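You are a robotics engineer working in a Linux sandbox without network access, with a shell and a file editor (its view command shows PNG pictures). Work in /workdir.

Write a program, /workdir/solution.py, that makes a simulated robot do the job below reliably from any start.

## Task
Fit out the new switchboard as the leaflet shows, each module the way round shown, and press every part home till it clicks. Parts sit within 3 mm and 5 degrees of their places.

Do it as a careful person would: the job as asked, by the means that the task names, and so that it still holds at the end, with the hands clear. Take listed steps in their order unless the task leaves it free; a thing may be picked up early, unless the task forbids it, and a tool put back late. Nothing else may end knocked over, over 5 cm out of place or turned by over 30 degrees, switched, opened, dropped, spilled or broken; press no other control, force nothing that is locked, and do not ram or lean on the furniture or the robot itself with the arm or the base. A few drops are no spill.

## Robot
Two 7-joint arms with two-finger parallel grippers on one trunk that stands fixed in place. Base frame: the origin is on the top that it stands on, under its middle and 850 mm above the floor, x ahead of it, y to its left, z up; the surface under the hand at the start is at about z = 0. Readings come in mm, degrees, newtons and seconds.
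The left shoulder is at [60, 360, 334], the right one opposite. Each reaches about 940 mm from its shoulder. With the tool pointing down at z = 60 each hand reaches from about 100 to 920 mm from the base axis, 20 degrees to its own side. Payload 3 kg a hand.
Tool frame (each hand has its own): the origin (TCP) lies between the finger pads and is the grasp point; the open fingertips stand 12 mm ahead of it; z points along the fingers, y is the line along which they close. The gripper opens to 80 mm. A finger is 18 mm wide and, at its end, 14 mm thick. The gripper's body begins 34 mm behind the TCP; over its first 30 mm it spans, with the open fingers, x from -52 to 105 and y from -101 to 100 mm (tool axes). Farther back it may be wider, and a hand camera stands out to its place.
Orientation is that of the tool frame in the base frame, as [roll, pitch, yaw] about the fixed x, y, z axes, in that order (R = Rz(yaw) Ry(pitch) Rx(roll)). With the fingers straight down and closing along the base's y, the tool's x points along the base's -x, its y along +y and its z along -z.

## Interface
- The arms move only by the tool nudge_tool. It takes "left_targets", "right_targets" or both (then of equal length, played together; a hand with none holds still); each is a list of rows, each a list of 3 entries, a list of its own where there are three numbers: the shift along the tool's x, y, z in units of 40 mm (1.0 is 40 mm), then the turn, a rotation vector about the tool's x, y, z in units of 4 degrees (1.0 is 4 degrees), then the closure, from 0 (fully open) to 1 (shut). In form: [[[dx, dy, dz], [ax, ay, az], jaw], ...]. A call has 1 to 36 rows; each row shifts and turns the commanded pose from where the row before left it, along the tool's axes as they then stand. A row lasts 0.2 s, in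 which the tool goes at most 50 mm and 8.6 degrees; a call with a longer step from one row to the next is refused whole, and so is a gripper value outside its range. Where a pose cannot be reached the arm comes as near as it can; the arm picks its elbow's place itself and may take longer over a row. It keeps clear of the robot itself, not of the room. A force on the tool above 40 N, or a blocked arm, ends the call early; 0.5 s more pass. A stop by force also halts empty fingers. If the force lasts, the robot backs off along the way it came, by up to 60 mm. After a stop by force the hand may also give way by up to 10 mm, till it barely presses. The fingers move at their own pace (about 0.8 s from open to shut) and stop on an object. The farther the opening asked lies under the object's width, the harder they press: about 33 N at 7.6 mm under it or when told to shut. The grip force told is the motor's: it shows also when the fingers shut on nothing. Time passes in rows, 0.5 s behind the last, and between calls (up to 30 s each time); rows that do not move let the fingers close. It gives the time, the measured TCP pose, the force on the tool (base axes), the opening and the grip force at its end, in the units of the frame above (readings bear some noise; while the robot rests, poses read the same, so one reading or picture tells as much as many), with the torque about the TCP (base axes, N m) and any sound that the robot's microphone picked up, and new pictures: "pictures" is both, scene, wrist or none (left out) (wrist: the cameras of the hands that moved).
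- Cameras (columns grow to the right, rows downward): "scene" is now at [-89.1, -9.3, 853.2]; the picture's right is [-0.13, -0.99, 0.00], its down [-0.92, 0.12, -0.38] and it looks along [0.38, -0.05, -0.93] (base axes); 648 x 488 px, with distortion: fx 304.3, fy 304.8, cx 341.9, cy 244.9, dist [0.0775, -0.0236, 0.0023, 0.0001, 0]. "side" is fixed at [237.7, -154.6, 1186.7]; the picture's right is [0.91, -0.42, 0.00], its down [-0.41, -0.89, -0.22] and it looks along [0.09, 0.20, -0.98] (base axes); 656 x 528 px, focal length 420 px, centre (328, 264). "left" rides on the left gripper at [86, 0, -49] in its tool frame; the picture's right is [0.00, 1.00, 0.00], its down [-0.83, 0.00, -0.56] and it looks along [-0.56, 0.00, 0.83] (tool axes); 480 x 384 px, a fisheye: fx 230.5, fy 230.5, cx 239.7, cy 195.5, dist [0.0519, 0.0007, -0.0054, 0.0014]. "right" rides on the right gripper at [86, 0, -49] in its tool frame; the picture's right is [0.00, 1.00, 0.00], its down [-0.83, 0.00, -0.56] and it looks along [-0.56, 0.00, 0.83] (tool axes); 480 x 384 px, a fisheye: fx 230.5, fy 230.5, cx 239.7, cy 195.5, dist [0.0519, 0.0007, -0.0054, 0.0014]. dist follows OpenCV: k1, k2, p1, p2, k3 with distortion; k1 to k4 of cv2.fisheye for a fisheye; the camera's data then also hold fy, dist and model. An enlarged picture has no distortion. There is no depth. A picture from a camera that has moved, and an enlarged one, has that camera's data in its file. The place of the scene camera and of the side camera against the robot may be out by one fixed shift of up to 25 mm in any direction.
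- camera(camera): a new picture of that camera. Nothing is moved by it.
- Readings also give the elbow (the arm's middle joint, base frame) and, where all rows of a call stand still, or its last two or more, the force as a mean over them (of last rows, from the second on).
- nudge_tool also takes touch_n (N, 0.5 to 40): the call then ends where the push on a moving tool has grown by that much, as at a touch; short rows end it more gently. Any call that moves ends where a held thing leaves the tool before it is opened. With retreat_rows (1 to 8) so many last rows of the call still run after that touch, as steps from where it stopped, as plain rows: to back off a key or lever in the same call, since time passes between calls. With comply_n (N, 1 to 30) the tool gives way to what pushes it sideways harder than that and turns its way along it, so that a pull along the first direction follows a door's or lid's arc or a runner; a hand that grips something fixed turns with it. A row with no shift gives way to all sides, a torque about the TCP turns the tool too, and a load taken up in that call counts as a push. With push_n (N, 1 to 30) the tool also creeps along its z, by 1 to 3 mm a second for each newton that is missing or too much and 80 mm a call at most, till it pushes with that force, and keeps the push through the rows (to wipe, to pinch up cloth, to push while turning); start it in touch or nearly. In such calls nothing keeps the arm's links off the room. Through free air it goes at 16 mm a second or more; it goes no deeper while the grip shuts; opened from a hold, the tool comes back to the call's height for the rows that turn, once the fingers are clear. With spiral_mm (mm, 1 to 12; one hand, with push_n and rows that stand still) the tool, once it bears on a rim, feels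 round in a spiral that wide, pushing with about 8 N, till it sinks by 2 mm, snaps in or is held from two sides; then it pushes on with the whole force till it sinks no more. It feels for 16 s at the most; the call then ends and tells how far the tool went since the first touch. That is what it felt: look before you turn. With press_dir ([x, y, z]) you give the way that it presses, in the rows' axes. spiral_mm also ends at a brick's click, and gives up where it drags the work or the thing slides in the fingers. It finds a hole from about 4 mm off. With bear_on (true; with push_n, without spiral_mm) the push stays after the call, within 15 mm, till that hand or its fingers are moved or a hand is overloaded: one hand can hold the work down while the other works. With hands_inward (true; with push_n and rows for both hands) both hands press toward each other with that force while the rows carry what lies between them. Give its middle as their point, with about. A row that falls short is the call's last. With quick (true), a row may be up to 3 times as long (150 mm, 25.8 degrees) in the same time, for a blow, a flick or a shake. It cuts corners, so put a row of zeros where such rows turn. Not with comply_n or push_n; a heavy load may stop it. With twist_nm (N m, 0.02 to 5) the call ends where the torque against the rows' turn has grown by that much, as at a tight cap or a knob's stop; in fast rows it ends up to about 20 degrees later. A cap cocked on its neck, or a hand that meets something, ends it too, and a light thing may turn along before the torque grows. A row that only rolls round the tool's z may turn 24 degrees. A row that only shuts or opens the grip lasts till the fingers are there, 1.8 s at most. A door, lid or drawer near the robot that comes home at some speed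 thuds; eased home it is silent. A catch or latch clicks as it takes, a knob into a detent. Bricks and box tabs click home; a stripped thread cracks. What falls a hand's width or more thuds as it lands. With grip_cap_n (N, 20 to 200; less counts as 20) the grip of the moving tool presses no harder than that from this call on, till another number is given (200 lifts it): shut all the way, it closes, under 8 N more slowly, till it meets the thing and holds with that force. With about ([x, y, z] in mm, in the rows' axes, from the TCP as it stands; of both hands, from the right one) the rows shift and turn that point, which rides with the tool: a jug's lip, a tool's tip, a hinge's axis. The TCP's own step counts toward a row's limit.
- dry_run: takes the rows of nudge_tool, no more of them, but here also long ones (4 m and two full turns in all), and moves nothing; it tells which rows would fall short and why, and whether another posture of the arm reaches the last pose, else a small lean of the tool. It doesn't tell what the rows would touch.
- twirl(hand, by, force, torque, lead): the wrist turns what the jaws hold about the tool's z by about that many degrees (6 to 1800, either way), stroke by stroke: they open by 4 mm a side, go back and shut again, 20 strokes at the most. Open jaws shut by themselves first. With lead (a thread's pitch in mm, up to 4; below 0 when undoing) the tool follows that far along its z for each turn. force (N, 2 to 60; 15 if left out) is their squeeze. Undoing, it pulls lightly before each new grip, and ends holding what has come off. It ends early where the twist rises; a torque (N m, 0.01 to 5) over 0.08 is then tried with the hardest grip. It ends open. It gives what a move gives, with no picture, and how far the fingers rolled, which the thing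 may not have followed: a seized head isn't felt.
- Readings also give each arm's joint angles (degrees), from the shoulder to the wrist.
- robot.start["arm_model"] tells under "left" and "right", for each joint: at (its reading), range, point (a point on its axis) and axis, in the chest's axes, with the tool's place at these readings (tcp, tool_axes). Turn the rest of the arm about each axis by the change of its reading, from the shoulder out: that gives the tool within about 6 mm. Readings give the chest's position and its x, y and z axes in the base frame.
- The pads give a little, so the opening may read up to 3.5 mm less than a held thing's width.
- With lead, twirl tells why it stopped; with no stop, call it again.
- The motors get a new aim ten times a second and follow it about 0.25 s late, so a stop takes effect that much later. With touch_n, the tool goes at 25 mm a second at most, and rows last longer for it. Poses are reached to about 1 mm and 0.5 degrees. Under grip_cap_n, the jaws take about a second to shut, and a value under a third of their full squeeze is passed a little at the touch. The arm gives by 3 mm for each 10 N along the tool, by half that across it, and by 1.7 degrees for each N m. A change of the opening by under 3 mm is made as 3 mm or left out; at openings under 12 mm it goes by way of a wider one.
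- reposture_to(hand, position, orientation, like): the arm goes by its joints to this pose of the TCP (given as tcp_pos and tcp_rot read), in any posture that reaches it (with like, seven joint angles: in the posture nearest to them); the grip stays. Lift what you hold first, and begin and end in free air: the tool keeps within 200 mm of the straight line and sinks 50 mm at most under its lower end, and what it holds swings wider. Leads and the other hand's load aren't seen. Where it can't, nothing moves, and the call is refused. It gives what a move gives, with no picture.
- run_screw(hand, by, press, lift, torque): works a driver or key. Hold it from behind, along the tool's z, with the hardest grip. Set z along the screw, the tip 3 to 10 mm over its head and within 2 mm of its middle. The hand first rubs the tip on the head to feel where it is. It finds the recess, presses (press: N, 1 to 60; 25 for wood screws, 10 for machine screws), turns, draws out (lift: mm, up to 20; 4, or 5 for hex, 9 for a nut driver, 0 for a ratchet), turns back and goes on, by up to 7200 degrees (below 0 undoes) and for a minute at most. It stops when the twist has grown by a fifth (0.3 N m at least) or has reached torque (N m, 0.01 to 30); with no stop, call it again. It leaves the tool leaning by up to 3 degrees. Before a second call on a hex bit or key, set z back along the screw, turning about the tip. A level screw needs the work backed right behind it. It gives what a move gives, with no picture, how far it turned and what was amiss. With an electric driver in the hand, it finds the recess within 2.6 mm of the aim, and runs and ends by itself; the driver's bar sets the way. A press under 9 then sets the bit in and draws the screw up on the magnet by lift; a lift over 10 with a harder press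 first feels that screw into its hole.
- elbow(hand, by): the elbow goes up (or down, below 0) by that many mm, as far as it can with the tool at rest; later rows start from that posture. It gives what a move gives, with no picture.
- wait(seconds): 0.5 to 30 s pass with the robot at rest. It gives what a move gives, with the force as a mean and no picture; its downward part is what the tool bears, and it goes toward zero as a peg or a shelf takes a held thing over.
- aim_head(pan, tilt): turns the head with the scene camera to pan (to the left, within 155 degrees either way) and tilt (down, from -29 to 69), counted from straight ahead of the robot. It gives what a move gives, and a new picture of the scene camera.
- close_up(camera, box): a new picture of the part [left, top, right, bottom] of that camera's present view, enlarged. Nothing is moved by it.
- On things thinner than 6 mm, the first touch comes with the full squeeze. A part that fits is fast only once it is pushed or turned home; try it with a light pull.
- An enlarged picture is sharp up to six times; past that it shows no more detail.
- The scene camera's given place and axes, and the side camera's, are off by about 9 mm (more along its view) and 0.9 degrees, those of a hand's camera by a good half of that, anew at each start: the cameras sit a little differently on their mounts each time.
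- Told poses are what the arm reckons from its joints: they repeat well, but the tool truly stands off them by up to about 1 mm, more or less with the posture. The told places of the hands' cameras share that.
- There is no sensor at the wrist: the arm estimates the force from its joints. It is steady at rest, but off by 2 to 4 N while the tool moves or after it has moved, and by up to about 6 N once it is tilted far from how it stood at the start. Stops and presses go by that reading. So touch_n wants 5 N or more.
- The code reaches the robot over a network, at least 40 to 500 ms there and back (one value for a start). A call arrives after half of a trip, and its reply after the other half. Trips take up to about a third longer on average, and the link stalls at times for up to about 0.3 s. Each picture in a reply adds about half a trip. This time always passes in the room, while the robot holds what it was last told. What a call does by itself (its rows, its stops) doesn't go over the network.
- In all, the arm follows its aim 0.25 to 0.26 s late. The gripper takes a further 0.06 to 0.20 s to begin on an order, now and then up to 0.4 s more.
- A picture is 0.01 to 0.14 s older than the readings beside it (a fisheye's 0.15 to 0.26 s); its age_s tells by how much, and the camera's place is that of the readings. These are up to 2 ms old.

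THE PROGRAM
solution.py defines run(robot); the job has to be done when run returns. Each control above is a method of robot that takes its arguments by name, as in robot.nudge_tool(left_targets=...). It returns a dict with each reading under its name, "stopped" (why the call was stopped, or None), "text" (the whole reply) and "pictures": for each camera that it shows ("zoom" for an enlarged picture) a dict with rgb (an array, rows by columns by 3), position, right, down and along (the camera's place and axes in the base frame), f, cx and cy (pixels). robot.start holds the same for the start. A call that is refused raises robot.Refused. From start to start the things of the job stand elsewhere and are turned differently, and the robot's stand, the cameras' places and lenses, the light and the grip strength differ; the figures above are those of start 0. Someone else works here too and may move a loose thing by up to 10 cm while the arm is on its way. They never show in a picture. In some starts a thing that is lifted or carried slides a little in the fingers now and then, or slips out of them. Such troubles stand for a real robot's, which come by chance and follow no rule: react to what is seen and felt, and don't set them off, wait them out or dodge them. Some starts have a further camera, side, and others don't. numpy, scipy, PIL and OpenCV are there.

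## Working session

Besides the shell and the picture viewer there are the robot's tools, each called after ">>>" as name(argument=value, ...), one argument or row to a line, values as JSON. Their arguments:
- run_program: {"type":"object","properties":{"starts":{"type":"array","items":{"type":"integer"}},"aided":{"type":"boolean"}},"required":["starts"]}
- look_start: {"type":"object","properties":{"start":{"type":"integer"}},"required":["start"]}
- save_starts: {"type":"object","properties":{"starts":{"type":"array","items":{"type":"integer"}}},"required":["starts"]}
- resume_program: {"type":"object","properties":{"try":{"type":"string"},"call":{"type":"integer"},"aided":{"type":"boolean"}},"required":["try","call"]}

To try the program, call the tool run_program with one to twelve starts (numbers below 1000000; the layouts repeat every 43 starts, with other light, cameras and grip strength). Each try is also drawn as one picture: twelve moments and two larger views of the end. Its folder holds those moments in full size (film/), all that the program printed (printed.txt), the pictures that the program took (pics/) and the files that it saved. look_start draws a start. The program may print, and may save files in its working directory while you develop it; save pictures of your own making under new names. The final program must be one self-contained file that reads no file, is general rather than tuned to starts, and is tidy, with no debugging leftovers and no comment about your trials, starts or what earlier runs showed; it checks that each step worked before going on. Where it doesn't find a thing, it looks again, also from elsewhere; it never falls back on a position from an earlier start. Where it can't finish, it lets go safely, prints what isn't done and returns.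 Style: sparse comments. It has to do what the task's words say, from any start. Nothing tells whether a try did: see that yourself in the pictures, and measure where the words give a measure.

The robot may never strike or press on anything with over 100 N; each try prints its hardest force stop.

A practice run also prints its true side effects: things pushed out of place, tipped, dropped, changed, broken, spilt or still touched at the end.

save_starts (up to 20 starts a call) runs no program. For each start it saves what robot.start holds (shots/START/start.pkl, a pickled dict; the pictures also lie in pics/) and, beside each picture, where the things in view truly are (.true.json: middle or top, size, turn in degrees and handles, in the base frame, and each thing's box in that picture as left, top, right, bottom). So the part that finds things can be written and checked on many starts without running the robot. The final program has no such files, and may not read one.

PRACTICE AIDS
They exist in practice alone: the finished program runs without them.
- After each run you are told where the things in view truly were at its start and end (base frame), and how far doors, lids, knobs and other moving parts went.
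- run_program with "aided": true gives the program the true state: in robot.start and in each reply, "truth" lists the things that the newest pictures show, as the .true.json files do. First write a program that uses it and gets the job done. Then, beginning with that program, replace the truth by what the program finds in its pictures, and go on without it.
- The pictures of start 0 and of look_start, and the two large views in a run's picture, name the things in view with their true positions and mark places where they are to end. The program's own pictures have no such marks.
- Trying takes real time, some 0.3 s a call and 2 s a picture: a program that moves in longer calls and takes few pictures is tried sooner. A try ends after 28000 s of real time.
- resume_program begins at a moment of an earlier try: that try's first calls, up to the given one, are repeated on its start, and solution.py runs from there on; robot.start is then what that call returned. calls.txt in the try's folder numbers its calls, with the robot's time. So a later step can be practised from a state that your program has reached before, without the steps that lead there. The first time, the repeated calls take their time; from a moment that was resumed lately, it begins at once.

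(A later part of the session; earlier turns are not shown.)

>>> run_program(
  starts=[158,159,160,161,162,163,164,165,170,171],
)

```text
start 158: the program ran to its end; ended at 1019 s after 632 calls; force stops 0; side effects: none; picture: runs/070_start158/film.png
truly, at the start (base frame, mm): switchboard case middle [285.0, 26.0, 18.0], turned -22.0 degrees; black rocker middle [234.0, 344.0, 23.0], turned -93.0 degrees; black rocker middle [238.0, 424.0, 23.0], turned -93.0 degrees; blue bell push middle [229.0, 224.0, 23.0], turned -93.0 degrees; blank module middle [232.0, 304.0, 21.0], turned -93.0 degrees; fan regulator middle [307.0, 321.0, 25.0], turned -93.0 degrees; white outlet module middle [304.0, 241.0, 21.0], turned -93.0 degrees; black rocker middle [231.0, 264.0, 23.0], turned -93.0 degrees; red lamp rocker middle [236.0, 384.0, 23.0], turned -93.0 degrees; grey outlet module middle [311.0, 401.0, 21.0], turned -93.0 degrees; black fan knob middle [373.0, 318.0, 12.0], turned -93.0 degrees; green safety cap middle [377.0, 398.0, 17.0], turned -93.0 degrees; cover plate middle [264.0, -398.0, 20.0], turned -86.0 degrees; orange safety cap middle [369.0, 238.0, 17.0], turned -93.0 degrees; ceiling light switch middle [638.0, 374.0, 265.0], turned to 7.0 degrees (shut -7.0, open 7.0); sink light switch middle [638.0, 350.0, 268.0], turned to -7.0 degrees (shut -7.0, open 7.0)
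truly, at the end (base frame, mm): switchboard case middle [288.0, 27.0, 18.0], turned -22.0 degrees; black rocker middle [269.0, 69.0, 31.0], turned -22.0 degrees; black rocker middle [248.0, 77.0, 31.0], turned -22.0 degrees; blue bell push middle [290.0, 61.0, 31.0], turned -22.0 degrees; blank module middle [311.0, 53.0, 29.0], turned -22.0 degrees; fan regulator middle [342.0, 39.0, 33.0], turned -22.0 degrees; white outlet module middle [235.0, 14.0, 29.0], turned -22.0 degrees; black rocker middle [266.0, 1.0, 31.0], turned -22.0 degrees; red lamp rocker middle [287.0, -7.0, 31.0], turned -22.0 degrees; grey outlet module middle [318.0, -20.0, 29.0], turned -22.0 degrees; black fan knob middle [342.0, 39.0, 53.0], turned -21.0 degrees; green safety cap middle [235.0, 14.0, 50.0], turned -22.0 degrees; cover plate middle [288.0, 27.0, 40.0], turned -22.0 degrees; orange safety cap middle [318.0, -20.0, 50.0], turned -22.0 degrees; ceiling light switch middle [638.0, 374.0, 265.0], turned to 7.0 degrees (shut -7.0, open 7.0); sink light switch middle [638.0, 350.0, 268.0], turned to -7.0 degrees (shut -7.0, open 7.0)
truly, parts that move: ceiling light switch turns from -7 (shut) to 7 (open) degrees: 7 at the start, 7 to 7 on the way, 7 at the end; sink light switch turns from -7 (shut) to 7 (open) degrees: -7 at the start, -7 to -7 on the way, -7 at the end; right socket switch turns from -7 (shut) to 7 (open) degrees: -7 at the start, -7 to -7 on the way, -7 at the end
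Every part has clicked home.

start 159: the program ran to its end; ended at 1449 s after 709 calls; force stops 0; side effects: none; picture: runs/070_start159/film.png
truly, at the start (base frame, mm): switchboard case middle [220.0, -47.0, 18.0], turned -131.0 degrees; black rocker middle [229.0, 340.0, 23.0], turned -86.0 degrees; black rocker middle [224.0, 420.0, 23.0], turned -86.0 degrees; blue bell push middle [238.0, 220.0, 23.0], turned -86.0 degrees; blank module middle [232.0, 300.0, 21.0], turned -86.0 degrees; fan regulator middle [305.0, 325.0, 25.0], turned -86.0 degrees; white outlet module middle [310.0, 245.0, 21.0], turned -86.0 degrees; black rocker middle [235.0, 260.0, 23.0], turned -86.0 degrees; red lamp rocker middle [227.0, 380.0, 23.0], turned -86.0 degrees; grey outlet module middle [299.0, 405.0, 21.0], turned -86.0 degrees; black fan knob middle [370.0, 330.0, 12.0], turned -86.0 degrees; green safety cap middle [365.0, 409.0, 17.0], turned -86.0 degrees; cover plate middle [279.0, -381.0, 20.0], turned -104.0 degrees; orange safety cap middle [376.0, 250.0, 17.0], turned -86.0 degrees; sink light switch middle [638.0, 350.0, 268.0], turned to -7.0 degrees (shut -7.0, open 7.0); ceiling light switch middle [638.0, 374.0, 265.0], turned to 7.0 degrees (shut -7.0, open 7.0)
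truly, at the end (base frame, mm): switchboard case middle [219.0, -52.0, 18.0], turned -132.0 degrees; black rocker middle [203.0, -23.0, 31.0], turned -132.0 degrees; black rocker middle [281.0, -32.0, 31.0], turned -132.0 degrees; blue bell push middle [251.0, -66.0, 31.0], turned -132.0 degrees; blank module middle [236.0, -82.0, 29.0], turned -132.0 degrees; fan regulator middle [213.0, -107.0, 33.0], turned -132.0 degrees; white outlet module middle [225.0, 3.0, 29.0], turned -132.0 degrees; black rocker middle [266.0, -48.0, 31.0], turned -132.0 degrees; red lamp rocker middle [188.0, -40.0, 31.0], turned -132.0 degrees; grey outlet module middle [166.0, -65.0, 29.0], turned -132.0 degrees; black fan knob middle [213.0, -107.0, 53.0], turned -132.0 degrees; green safety cap middle [225.0, 3.0, 50.0], turned -132.0 degrees; cover plate middle [219.0, -52.0, 40.0], turned -132.0 degrees; orange safety cap middle [166.0, -65.0, 50.0], turned -132.0 degrees; ceiling light switch middle [638.0, 374.0, 265.0], turned to 7.0 degrees (shut -7.0, open 7.0); kettle lid middle [458.0, -771.0, 185.0], turned to -0.0 degrees (shut 0.0, open 80.0)
truly, parts that move: sink light switch turns from -7 (shut) to 7 (open) degrees: -7 at the start, -7 to -7 on the way, -7 at the end; ceiling light switch turns from -7 (shut) to 7 (open) degrees: 7 at the start, 7 to 7 on the way, 7 at the end; right socket switch turns from -7 (shut) to 7 (open) degrees: -7 at the start, -7 to -7 on the way, -7 at the end; left socket switch turns from -7 (shut) to 7 (open) degrees: -7 at the start, -7 to -7 on the way, -7 at the end; kettle lid turns from 0 (shut) to 80 (open) degrees: -0 at the start, -0 to -0 on the way, -0 at the end
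install: the case is not where it was
Every part has clicked home.

start 160: the program ran to its end; ended at 1591 s after 732 calls; force stops 0; side effects: none; picture: runs/070_start160/film.png
truly, at the start (base frame, mm): switchboard case middle [274.0, 32.0, 18.0], turned 83.0 degrees; black rocker middle [236.0, 383.0, 23.0], turned -88.0 degrees; black rocker middle [233.0, 463.0, 23.0], turned -88.0 degrees; blue bell push middle [239.0, 263.0, 23.0], turned -88.0 degrees; blank module middle [237.0, 343.0, 21.0], turned -88.0 degrees; fan regulator middle [310.0, 365.0, 25.0], turned -88.0 degrees; white outlet module middle [306.0, 299.0, 21.0], turned -135.0 degrees; black rocker middle [238.0, 303.0, 23.0], turned -88.0 degrees; red lamp rocker middle [235.0, 423.0, 23.0], turned -88.0 degrees; grey outlet module middle [308.0, 445.0, 21.0], turned -88.0 degrees; black fan knob middle [376.0, 367.0, 12.0], turned -88.0 degrees; green safety cap middle [374.0, 447.0, 17.0], turned -88.0 degrees; cover plate middle [263.0, -265.0, 20.0], turned -94.0 degrees; orange safety cap middle [379.0, 287.0, 17.0], turned -88.0 degrees; switchboard leaflet middle [525.0, 27.0, 133.0], turned -90.0 degrees; ceiling light switch middle [638.0, 424.0, 265.0], turned to 7.0 degrees (shut -7.0, open 7.0)
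truly, at the end (base frame, mm): switchboard case middle [274.0, 31.0, 18.0], turned 83.0 degrees; black rocker middle [238.0, 2.0, 31.0], turned 83.0 degrees; black rocker middle [235.0, -21.0, 31.0], turned 83.0 degrees; blue bell push middle [241.0, 24.0, 31.0], turned 83.0 degrees; blank module middle [243.0, 46.0, 29.0], turned 83.0 degrees; fan regulator middle [248.0, 80.0, 33.0], turned 82.0 degrees; white outlet module middle [300.0, -18.0, 29.0], turned 82.0 degrees; black rocker middle [305.0, 16.0, 31.0], turned 83.0 degrees; red lamp rocker middle [308.0, 38.0, 31.0], turned 82.0 degrees; grey outlet module middle [312.0, 72.0, 29.0], turned 83.0 degrees; black fan knob middle [248.0, 80.0, 53.0], turned 83.0 degrees; green safety cap middle [300.0, -18.0, 50.0], turned 82.0 degrees; cover plate middle [274.0, 31.0, 40.0], turned 82.0 degrees; orange safety cap middle [312.0, 72.0, 50.0], turned 82.0 degrees; kettle lid middle [423.0, -653.0, 185.0], turned to -0.0 degrees (shut 0.0, open 80.0); ceiling light switch middle [638.0, 424.0, 265.0], turned to 7.0 degrees (shut -7.0, open 7.0)
truly, parts that move: ceiling light switch turns from -7 (shut) to 7 (open) degrees: 7 at the start, 7 to 7 on the way, 7 at the end; sink light switch turns from -7 (shut) to 7 (open) degrees: -7 at the start, -7 to -7 on the way, -7 at the end; right socket switch turns from -7 (shut) to 7 (open) degrees: -7 at the start, -7 to -7 on the way, -7 at the end; left socket switch turns from -7 (shut) to 7 (open) degrees: -7 at the start, -7 to -7 on the way, -7 at the end; kettle lid turns from 0 (shut) to 80 (open) degrees: -0 at the start, -0 to -0 on the way, -0 at the end
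install: the fingers met something beside the fan regulator
install: the black rocker is not between the fingers
Every part has clicked home.

start 161: the program ran to its end; ended at 1185 s after 678 calls; force stops 0; side effects: none; picture: runs/070_start161/film.png
truly, at the start (base frame, mm): switchboard case middle [270.0, -56.0, 18.0], turned -99.0 degrees; black rocker middle [240.0, 344.0, 23.0], turned -89.0 degrees; black rocker middle [239.0, 424.0, 23.0], turned -89.0 degrees; blue bell push middle [242.0, 224.0, 23.0], turned -89.0 degrees; blank module middle [241.0, 304.0, 21.0], turned -89.0 degrees; fan regulator middle [315.0, 325.0, 25.0], turned -89.0 degrees; white outlet module middle [312.0, 255.0, 21.0], turned -145.0 degrees; black rocker middle [242.0, 264.0, 23.0], turned -89.0 degrees; red lamp rocker middle [239.0, 384.0, 23.0], turned -89.0 degrees; grey outlet module middle [313.0, 405.0, 21.0], turned -89.0 degrees; black fan knob middle [381.0, 326.0, 12.0], turned -89.0 degrees; green safety cap middle [379.0, 406.0, 17.0], turned -89.0 degrees; cover plate middle [310.0, -401.0, 20.0], turned -77.0 degrees; orange safety cap middle [382.0, 246.0, 17.0], turned -89.0 degrees; ceiling light switch middle [638.0, 374.0, 265.0], turned to 7.0 degrees (shut -7.0, open 7.0); sink light switch middle [638.0, 350.0, 268.0], turned to -7.0 degrees (shut -7.0, open 7.0)
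truly, at the end (base frame, mm): switchboard case middle [273.0, -60.0, 18.0], turned -99.0 degrees; black rocker middle [244.0, -44.0, 31.0], turned -99.0 degrees; black rocker middle [311.0, -31.0, 31.0], turned -99.0 degrees; blue bell push middle [307.0, -54.0, 31.0], turned -99.0 degrees; blank module middle [303.0, -76.0, 29.0], turned -99.0 degrees; fan regulator middle [298.0, -109.0, 33.0], turned -99.0 degrees; white outlet module middle [249.0, -10.0, 29.0], turned -98.0 degrees; black rocker middle [314.0, -9.0, 31.0], turned -99.0 degrees; red lamp rocker middle [240.0, -66.0, 31.0], turned -99.0 degrees; grey outlet module middle [235.0, -99.0, 29.0], turned -98.0 degrees; black fan knob middle [298.0, -109.0, 53.0], turned -99.0 degrees; green safety cap middle [249.0, -10.0, 50.0], turned -99.0 degrees; cover plate middle [273.0, -60.0, 40.0], turned -99.0 degrees; orange safety cap middle [235.0, -99.0, 50.0], turned -99.0 degrees; kettle lid middle [440.0, -759.0, 185.0], turned to -0.0 degrees (shut 0.0, open 80.0); ceiling light switch middle [638.0, 374.0, 265.0], turned to 7.0 degrees (shut -7.0, open 7.0)
truly, parts that move: ceiling light switch turns from -7 (shut) to 7 (open) degrees: 7 at the start, 7 to 7 on the way, 7 at the end; sink light switch turns from -7 (shut) to 7 (open) degrees: -7 at the start, -7 to -7 on the way, -7 at the end; right socket switch turns from -7 (shut) to 7 (open) degrees: -7 at the start, -7 to -7 on the way, -7 at the end; kettle lid turns from 0 (shut) to 80 (open) degrees: -0 at the start, -0 to -0 on the way, -0 at the end
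Every part has clicked home.

start 162: the program ran to its end; ended at 1227 s after 701 calls; force stops 0; side effects: none; picture: runs/070_start162/film.png
truly, at the start (base frame, mm): switchboard case middle [240.0, -50.0, 18.0], turned 85.0 degrees; black rocker middle [241.0, 337.0, 23.0], turned -93.0 degrees; black rocker middle [245.0, 417.0, 23.0], turned -93.0 degrees; blue bell push middle [235.0, 217.0, 23.0], turned -93.0 degrees; blank module middle [239.0, 297.0, 21.0], turned -93.0 degrees; fan regulator middle [314.0, 313.0, 25.0], turned -93.0 degrees; white outlet module middle [316.0, 220.0, 21.0], turned 73.0 degrees; black rocker middle [237.0, 257.0, 23.0], turned -93.0 degrees; red lamp rocker middle [243.0, 377.0, 23.0], turned -93.0 degrees; grey outlet module middle [318.0, 393.0, 21.0], turned -93.0 degrees; black fan knob middle [380.0, 310.0, 12.0], turned -93.0 degrees; green safety cap middle [384.0, 390.0, 17.0], turned -93.0 degrees; cover plate middle [315.0, -380.0, 20.0], turned -93.0 degrees; orange safety cap middle [376.0, 230.0, 17.0], turned -93.0 degrees; sink light switch middle [638.0, 350.0, 268.0], turned to -7.0 degrees (shut -7.0, open 7.0); ceiling light switch middle [638.0, 374.0, 265.0], turned to 7.0 degrees (shut -7.0, open 7.0)
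truly, at the end (base frame, mm): switchboard case middle [241.0, -52.0, 18.0], turned 85.0 degrees; black rocker middle [272.0, -66.0, 31.0], turned 85.0 degrees; black rocker middle [204.0, -105.0, 31.0], turned 85.0 degrees; blue bell push middle [208.0, -60.0, 31.0], turned 84.0 degrees; blank module middle [211.0, -38.0, 29.0], turned 85.0 degrees; fan regulator middle [214.0, -4.0, 33.0], turned 84.0 degrees; white outlet module middle [269.0, -100.0, 29.0], turned 84.0 degrees; black rocker middle [206.0, -83.0, 31.0], turned 85.0 degrees; red lamp rocker middle [275.0, -44.0, 31.0], turned 85.0 degrees; grey outlet module middle [277.0, -10.0, 29.0], turned 85.0 degrees; black fan knob middle [214.0, -4.0, 53.0], turned 85.0 degrees; green safety cap middle [269.0, -100.0, 50.0], turned 85.0 degrees; cover plate middle [241.0, -52.0, 40.0], turned 84.0 degrees; orange safety cap middle [277.0, -10.0, 50.0], turned 84.0 degrees; ceiling light switch middle [638.0, 374.0, 265.0], turned to 7.0 degrees (shut -7.0, open 7.0); sink light switch middle [638.0, 350.0, 268.0], turned to -7.0 degrees (shut -7.0, open 7.0)
truly, parts that move: sink light switch turns from -7 (shut) to 7 (open) degrees: -7 at the start, -7 to -7 on the way, -7 at the end; ceiling light switch turns from -7 (shut) to 7 (open) degrees: 7 at the start, 7 to 7 on the way, 7 at the end; right socket switch turns from -7 (shut) to 7 (open) degrees: -7 at the start, -7 to -7 on the way, -7 at the end; left socket switch turns from -7 (shut) to 7 (open) degrees: -7 at the start, -7 to -7 on the way, -7 at the end; kettle lid turns from 0 (shut) to 80 (open) degrees: -0 at the start, -0 to -0 on the way, -0 at the end
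Every part has clicked home.

start 163: the program ran to its end; ended at 1194 s after 684 calls; force stops 0; side effects: none; picture: runs/070_start163/film.png
truly, at the start (base frame, mm): switchboard case middle [247.0, -75.0, 18.0], turned -152.0 degrees; black rocker middle [233.0, 339.0, 23.0], turned -88.0 degrees; black rocker middle [230.0, 419.0, 23.0], turned -88.0 degrees; blue bell push middle [238.0, 219.0, 23.0], turned -88.0 degrees; blank module middle [235.0, 299.0, 21.0], turned -88.0 degrees; fan regulator middle [293.0, 312.0, 25.0], turned 7.0 degrees; white outlet module middle [311.0, 242.0, 21.0], turned -88.0 degrees; black rocker middle [236.0, 259.0, 23.0], turned -88.0 degrees; red lamp rocker middle [232.0, 379.0, 23.0], turned -88.0 degrees; grey outlet module middle [302.0, 383.0, 21.0], turned 140.0 degrees; black fan knob middle [374.0, 324.0, 12.0], turned -88.0 degrees; green safety cap middle [371.0, 404.0, 17.0], turned -88.0 degrees; cover plate middle [306.0, -361.0, 20.0], turned -97.0 degrees; orange safety cap middle [377.0, 244.0, 17.0], turned -88.0 degrees; sink light switch middle [638.0, 350.0, 268.0], turned to -7.0 degrees (shut -7.0, open 7.0); ceiling light switch middle [638.0, 374.0, 265.0], turned to 7.0 degrees (shut -7.0, open 7.0)
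truly, at the end (base frame, mm): switchboard case middle [249.0, -80.0, 18.0], turned -153.0 degrees; black rocker middle [244.0, -47.0, 31.0], turned -153.0 degrees; black rocker middle [314.0, -83.0, 31.0], turned -153.0 degrees; blue bell push middle [274.0, -104.0, 31.0], turned -153.0 degrees; blank module middle [254.0, -114.0, 29.0], turned -153.0 degrees; fan regulator middle [223.0, -129.0, 33.0], turned -153.0 degrees; white outlet module middle [274.0, -31.0, 29.0], turned -153.0 degrees; black rocker middle [294.0, -94.0, 31.0], turned -153.0 degrees; red lamp rocker middle [224.0, -57.0, 31.0], turned -153.0 degrees; grey outlet module middle [194.0, -72.0, 29.0], turned -153.0 degrees; black fan knob middle [223.0, -129.0, 53.0], turned -152.0 degrees; green safety cap middle [274.0, -31.0, 50.0], turned -153.0 degrees; cover plate middle [249.0, -80.0, 40.0], turned -152.0 degrees; orange safety cap middle [194.0, -72.0, 50.0], turned -153.0 degrees; ceiling light switch middle [638.0, 374.0, 265.0], turned to 7.0 degrees (shut -7.0, open 7.0); kettle lid middle [409.0, -801.0, 185.0], turned to -0.0 degrees (shut 0.0, open 80.0)
truly, parts that move: sink light switch turns from -7 (shut) to 7 (open) degrees: -7 at the start, -7 to -7 on the way, -7 at the end; ceiling light switch turns from -7 (shut) to 7 (open) degrees: 7 at the start, 7 to 7 on the way, 7 at the end; right socket switch turns from -7 (shut) to 7 (open) degrees: -7 at the start, -7 to -7 on the way, -7 at the end; kettle lid turns from 0 (shut) to 80 (open) degrees: -0 at the start, -0 to -0 on the way, -0 at the end; kettle switch turns from 0 (shut) to 12 (open) degrees: 0 at the start, 0 to 0 on the way, 0 at the end
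Every part has clicked home.

start 164: the program ran to its end; ended at 1335 s after 706 calls; force stops 0; side effects: none; picture: runs/070_start164/film.png
truly, at the start (base frame, mm): switchboard case middle [232.0, -94.0, 18.0], turned 98.0 degrees; black rocker middle [239.0, 327.0, 23.0], turned -90.0 degrees; black rocker middle [238.0, 407.0, 23.0], turned -90.0 degrees; blue bell push middle [239.0, 207.0, 23.0], turned -90.0 degrees; blank module middle [239.0, 287.0, 21.0], turned -90.0 degrees; fan regulator middle [320.0, 320.0, 25.0], turned 163.0 degrees; white outlet module middle [313.0, 227.0, 21.0], turned -90.0 degrees; black rocker middle [239.0, 247.0, 23.0], turned -90.0 degrees; red lamp rocker middle [238.0, 367.0, 23.0], turned -90.0 degrees; grey outlet module middle [312.0, 387.0, 21.0], turned -90.0 degrees; black fan knob middle [379.0, 308.0, 12.0], turned -90.0 degrees; green safety cap middle [378.0, 388.0, 17.0], turned -90.0 degrees; cover plate middle [283.0, -402.0, 20.0], turned -90.0 degrees; orange safety cap middle [379.0, 228.0, 17.0], turned -90.0 degrees; sink light switch middle [638.0, 350.0, 268.0], turned to -7.0 degrees (shut -7.0, open 7.0); ceiling light switch middle [638.0, 374.0, 265.0], turned to 7.0 degrees (shut -7.0, open 7.0)
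truly, at the end (base frame, mm): switchboard case middle [232.0, -96.0, 18.0], turned 98.0 degrees; black rocker middle [265.0, -103.0, 31.0], turned 98.0 degrees; black rocker middle [205.0, -134.0, 31.0], turned 98.0 degrees; blue bell push middle [202.0, -112.0, 31.0], turned 98.0 degrees; blank module middle [198.0, -89.0, 29.0], turned 98.0 degrees; fan regulator middle [194.0, -56.0, 33.0], turned 98.0 degrees; white outlet module middle [270.0, -136.0, 29.0], turned 98.0 degrees; black rocker middle [208.0, -156.0, 31.0], turned 98.0 degrees; red lamp rocker middle [262.0, -80.0, 31.0], turned 98.0 degrees; grey outlet module middle [257.0, -47.0, 29.0], turned 98.0 degrees; black fan knob middle [194.0, -56.0, 53.0], turned 98.0 degrees; green safety cap middle [270.0, -136.0, 50.0], turned 98.0 degrees; cover plate middle [232.0, -96.0, 40.0], turned 98.0 degrees; orange safety cap middle [257.0, -47.0, 50.0], turned 98.0 degrees; kettle lid middle [440.0, -734.0, 185.0], turned to -0.0 degrees (shut 0.0, open 80.0); ceiling light switch middle [638.0, 374.0, 265.0], turned to 7.0 degrees (shut -7.0, open 7.0)
truly, parts that move: sink light switch turns from -7 (shut) to 7 (open) degrees: -7 at the start, -7 to -7 on the way, -7 at the end; ceiling light switch turns from -7 (shut) to 7 (open) degrees: 7 at the start, 7 to 7 on the way, 7 at the end; right socket switch turns from -7 (shut) to 7 (open) degrees: -7 at the start, -7 to -7 on the way, -7 at the end; left socket switch turns from -7 (shut) to 7 (open) degrees: -7 at the start, -7 to -7 on the way, -7 at the end; kettle lid turns from 0 (shut) to 80 (open) degrees: -0 at the start, -0 to -0 on the way, -0 at the end
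Every part has clicked home.

start 165: the program ran to its end; ended at 1197 s after 693 calls; force stops 0; side effects: none; picture: runs/070_start165/film.png
truly, at the start (base frame, mm): switchboard case middle [248.0, -120.0, 18.0], turned -172.0 degrees; black rocker middle [239.0, 235.0, 23.0], turned -90.0 degrees; black rocker middle [239.0, 315.0, 23.0], turned -90.0 degrees; blue bell push middle [239.0, 115.0, 23.0], turned -90.0 degrees; blank module middle [239.0, 195.0, 21.0], turned -90.0 degrees; fan regulator middle [313.0, 215.0, 25.0], turned -90.0 degrees; white outlet module middle [313.0, 135.0, 21.0], turned -90.0 degrees; black rocker middle [239.0, 155.0, 23.0], turned -90.0 degrees; red lamp rocker middle [239.0, 275.0, 23.0], turned -90.0 degrees; grey outlet module middle [313.0, 295.0, 21.0], turned -90.0 degrees; black fan knob middle [379.0, 215.0, 12.0], turned -90.0 degrees; green safety cap middle [379.0, 295.0, 17.0], turned -90.0 degrees; cover plate middle [300.0, -435.0, 20.0], turned -99.0 degrees; orange safety cap middle [379.0, 135.0, 17.0], turned -90.0 degrees; right socket switch middle [638.0, 194.0, 211.0], turned to -7.0 degrees (shut -7.0, open 7.0); left socket switch middle [638.0, 218.0, 209.0], turned to -7.0 degrees (shut -7.0, open 7.0)
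truly, at the end (base frame, mm): switchboard case middle [250.0, -125.0, 18.0], turned -172.0 degrees; black rocker middle [288.0, -153.0, 31.0], turned -172.0 degrees; black rocker middle [257.0, -92.0, 31.0], turned -173.0 degrees; blue bell push middle [266.0, -156.0, 31.0], turned -172.0 degrees; blank module middle [244.0, -159.0, 29.0], turned -172.0 degrees; fan regulator middle [210.0, -163.0, 33.0], turned -173.0 degrees; white outlet module middle [291.0, -87.0, 29.0], turned -173.0 degrees; black rocker middle [310.0, -150.0, 31.0], turned -172.0 degrees; red lamp rocker middle [235.0, -95.0, 31.0], turned -172.0 degrees; grey outlet module middle [202.0, -99.0, 29.0], turned -173.0 degrees; black fan knob middle [210.0, -163.0, 53.0], turned -173.0 degrees; green safety cap middle [291.0, -87.0, 50.0], turned -172.0 degrees; cover plate middle [250.0, -125.0, 40.0], turned -173.0 degrees; orange safety cap middle [202.0, -99.0, 50.0], turned -174.0 degrees; ceiling light switch middle [638.0, 274.0, 265.0], turned to 7.0 degrees (shut -7.0, open 7.0); sink light switch middle [638.0, 250.0, 268.0], turned to -7.0 degrees (shut -7.0, open 7.0)
truly, parts that move: right socket switch turns from -7 (shut) to 7 (open) degrees: -7 at the start, -7 to -7 on the way, -7 at the end; left socket switch turns from -7 (shut) to 7 (open) degrees: -7 at the start, -7 to -7 on the way, -7 at the end; ceiling light switch turns from -7 (shut) to 7 (open) degrees: 7 at the start, 7 to 7 on the way, 7 at the end; kettle lid turns from 0 (shut) to 80 (open) degrees: -0 at the start, -0 to -0 on the way, -0 at the end; sink light switch turns from -7 (shut) to 7 (open) degrees: -7 at the start, -7 to -7 on the way, -7 at the end
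Every part has clicked home.

start 170: the program ran to its end; ended at 1058 s after 666 calls; force stops 1, the hardest at 41 N; side effects: none; picture: runs/070_start170/film.png
truly, at the start (base frame, mm): switchboard case middle [269.0, -17.0, 18.0], turned 156.0 degrees; black rocker middle [239.0, 291.0, 23.0], turned -91.0 degrees; black rocker middle [241.0, 371.0, 23.0], turned -91.0 degrees; blue bell push middle [236.0, 171.0, 23.0], turned -91.0 degrees; blank module middle [238.0, 251.0, 21.0], turned -91.0 degrees; fan regulator middle [319.0, 283.0, 25.0], turned -59.0 degrees; white outlet module middle [311.0, 190.0, 21.0], turned -91.0 degrees; black rocker middle [237.0, 211.0, 23.0], turned -91.0 degrees; red lamp rocker middle [240.0, 331.0, 23.0], turned -91.0 degrees; grey outlet module middle [314.0, 350.0, 21.0], turned -91.0 degrees; black fan knob middle [379.0, 268.0, 12.0], turned -91.0 degrees; green safety cap middle [380.0, 348.0, 17.0], turned -91.0 degrees; cover plate middle [284.0, -433.0, 20.0], turned -81.0 degrees; orange safety cap middle [377.0, 188.0, 17.0], turned -91.0 degrees; sink light switch middle [638.0, 300.0, 268.0], turned to -7.0 degrees (shut -7.0, open 7.0); ceiling light switch middle [638.0, 324.0, 265.0], turned to 7.0 degrees (shut -7.0, open 7.0)
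truly, at the end (base frame, mm): switchboard case middle [271.0, -21.0, 18.0], turned 156.0 degrees; black rocker middle [295.0, 3.0, 31.0], turned 156.0 degrees; black rocker middle [289.0, -64.0, 31.0], turned 156.0 degrees; blue bell push middle [268.0, -55.0, 31.0], turned 156.0 degrees; blank module middle [248.0, -45.0, 29.0], turned 156.0 degrees; fan regulator middle [217.0, -31.0, 33.0], turned 156.0 degrees; white outlet module middle [326.0, -10.0, 29.0], turned 156.0 degrees; black rocker middle [309.0, -73.0, 31.0], turned 155.0 degrees; red lamp rocker middle [274.0, 13.0, 31.0], turned 156.0 degrees; grey outlet module middle [244.0, 27.0, 29.0], turned 155.0 degrees; black fan knob middle [217.0, -31.0, 53.0], turned 158.0 degrees; green safety cap middle [326.0, -10.0, 50.0], turned 156.0 degrees; cover plate middle [271.0, -21.0, 40.0], turned 156.0 degrees; orange safety cap middle [244.0, 27.0, 50.0], turned 156.0 degrees; kettle lid middle [420.0, -798.0, 185.0], turned to -0.0 degrees (shut 0.0, open 80.0); ceiling light switch middle [638.0, 324.0, 265.0], turned to 7.0 degrees (shut -7.0, open 7.0)
truly, parts that move: sink light switch turns from -7 (shut) to 7 (open) degrees: -7 at the start, -7 to -7 on the way, -7 at the end; ceiling light switch turns from -7 (shut) to 7 (open) degrees: 7 at the start, 7 to 7 on the way, 7 at the end; right socket switch turns from -7 (shut) to 7 (open) degrees: -7 at the start, -7 to -7 on the way, -7 at the end; left socket switch turns from -7 (shut) to 7 (open) degrees: -7 at the start, -7 to -7 on the way, -7 at the end; kettle lid turns from 0 (shut) to 80 (open) degrees: -0 at the start, -0 to -0 on the way, -0 at the end
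Every part has clicked home.

start 171: the program ran to its end; ended at 852 s after 401 calls; force stops 1, the hardest at 40 N; side effects: none; picture: runs/070_start171/film.png
truly, at the start (base frame, mm): switchboard case middle [241.0, 67.0, 18.0], turned -178.0 degrees; black rocker middle [232.0, 367.0, 23.0], turned -83.0 degrees; black rocker middle [222.0, 446.0, 23.0], turned -83.0 degrees; blue bell push middle [246.0, 248.0, 23.0], turned -83.0 degrees; blank module middle [237.0, 327.0, 21.0], turned -83.0 degrees; fan regulator middle [308.0, 356.0, 25.0], turned -83.0 degrees; white outlet module middle [317.0, 277.0, 21.0], turned -83.0 degrees; black rocker middle [242.0, 287.0, 23.0], turned -83.0 degrees; red lamp rocker middle [227.0, 407.0, 23.0], turned -83.0 degrees; grey outlet module middle [298.0, 435.0, 21.0], turned -83.0 degrees; black fan knob middle [373.0, 364.0, 12.0], turned -83.0 degrees; green safety cap middle [363.0, 444.0, 17.0], turned -83.0 degrees; cover plate middle [264.0, -293.0, 20.0], turned -87.0 degrees; orange safety cap middle [383.0, 285.0, 17.0], turned -83.0 degrees; ceiling light switch middle [638.0, 424.0, 265.0], turned to 7.0 degrees (shut -7.0, open 7.0); sink light switch middle [638.0, 400.0, 268.0], turned to -7.0 degrees (shut -7.0, open 7.0)
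truly, at the end (base frame, mm): switchboard case middle [243.0, 63.0, 18.0], turned -178.0 degrees; black rocker middle [253.0, 95.0, 31.0], turned -178.0 degrees; black rocker middle [300.0, 32.0, 31.0], turned -178.0 degrees; blue bell push middle [255.0, 31.0, 31.0], turned -178.0 degrees; blank module middle [233.0, 30.0, 29.0], turned -178.0 degrees; fan regulator middle [199.0, 29.0, 33.0], turned -178.0 degrees; white outlet module middle [286.0, 96.0, 29.0], turned -177.0 degrees; black rocker middle [278.0, 31.0, 31.0], turned -178.0 degrees; red lamp rocker middle [227.0, 407.0, 23.0], turned -83.0 degrees; grey outlet module middle [298.0, 435.0, 21.0], turned -83.0 degrees; black fan knob middle [373.0, 364.0, 12.0], turned -83.0 degrees; green safety cap middle [363.0, 444.0, 17.0], turned -83.0 degrees; cover plate middle [264.0, -293.0, 20.0], turned -87.0 degrees; orange safety cap middle [383.0, 285.0, 17.0], turned -83.0 degrees; kettle lid middle [423.0, -666.0, 185.0], turned to -0.0 degrees (shut 0.0, open 80.0); brown tray middle [300.0, 355.0, 6.0], turned -83.0 degrees
truly, parts that move: ceiling light switch turns from -7 (shut) to 7 (open) degrees: 7 at the start, 7 to 7 on the way, 7 at the end; sink light switch turns from -7 (shut) to 7 (open) degrees: -7 at the start, -7 to -7 on the way, -7 at the end; right socket switch turns from -7 (shut) to 7 (open) degrees: -7 at the start, -7 to -7 on the way, -7 at the end; left socket switch turns from -7 (shut) to 7 (open) degrees: -7 at the start, -7 to -7 on the way, -7 at the end; kettle lid turns from 0 (shut) to 80 (open) degrees: -0 at the start, -0 to -0 on the way, -0 at the end
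install: the fingers met something beside the black rocker
install: the left arm finds no way to [225. 407.  73.]
install: the left arm finds no way to [345. 300. 220.]
install: the left arm finds no way to [345. 100. 220.]
install: the left arm finds no way to [345. 500. 220.]
install: the left arm finds no way to [ 345. -100.  220.]
install: the left arm finds no way to [345. 700. 220.]
install: the left arm finds no way to [345. 300. 220.]
install: the left arm finds no way to [345. 100. 220.]
install: the left arm finds no way to [345. 500. 220.]
travel: the left arm finds no way to [380. 500. 380.]
Not fitted: red lamp rocker, grey outlet, cover plate, knob, green cap, orange cap
```

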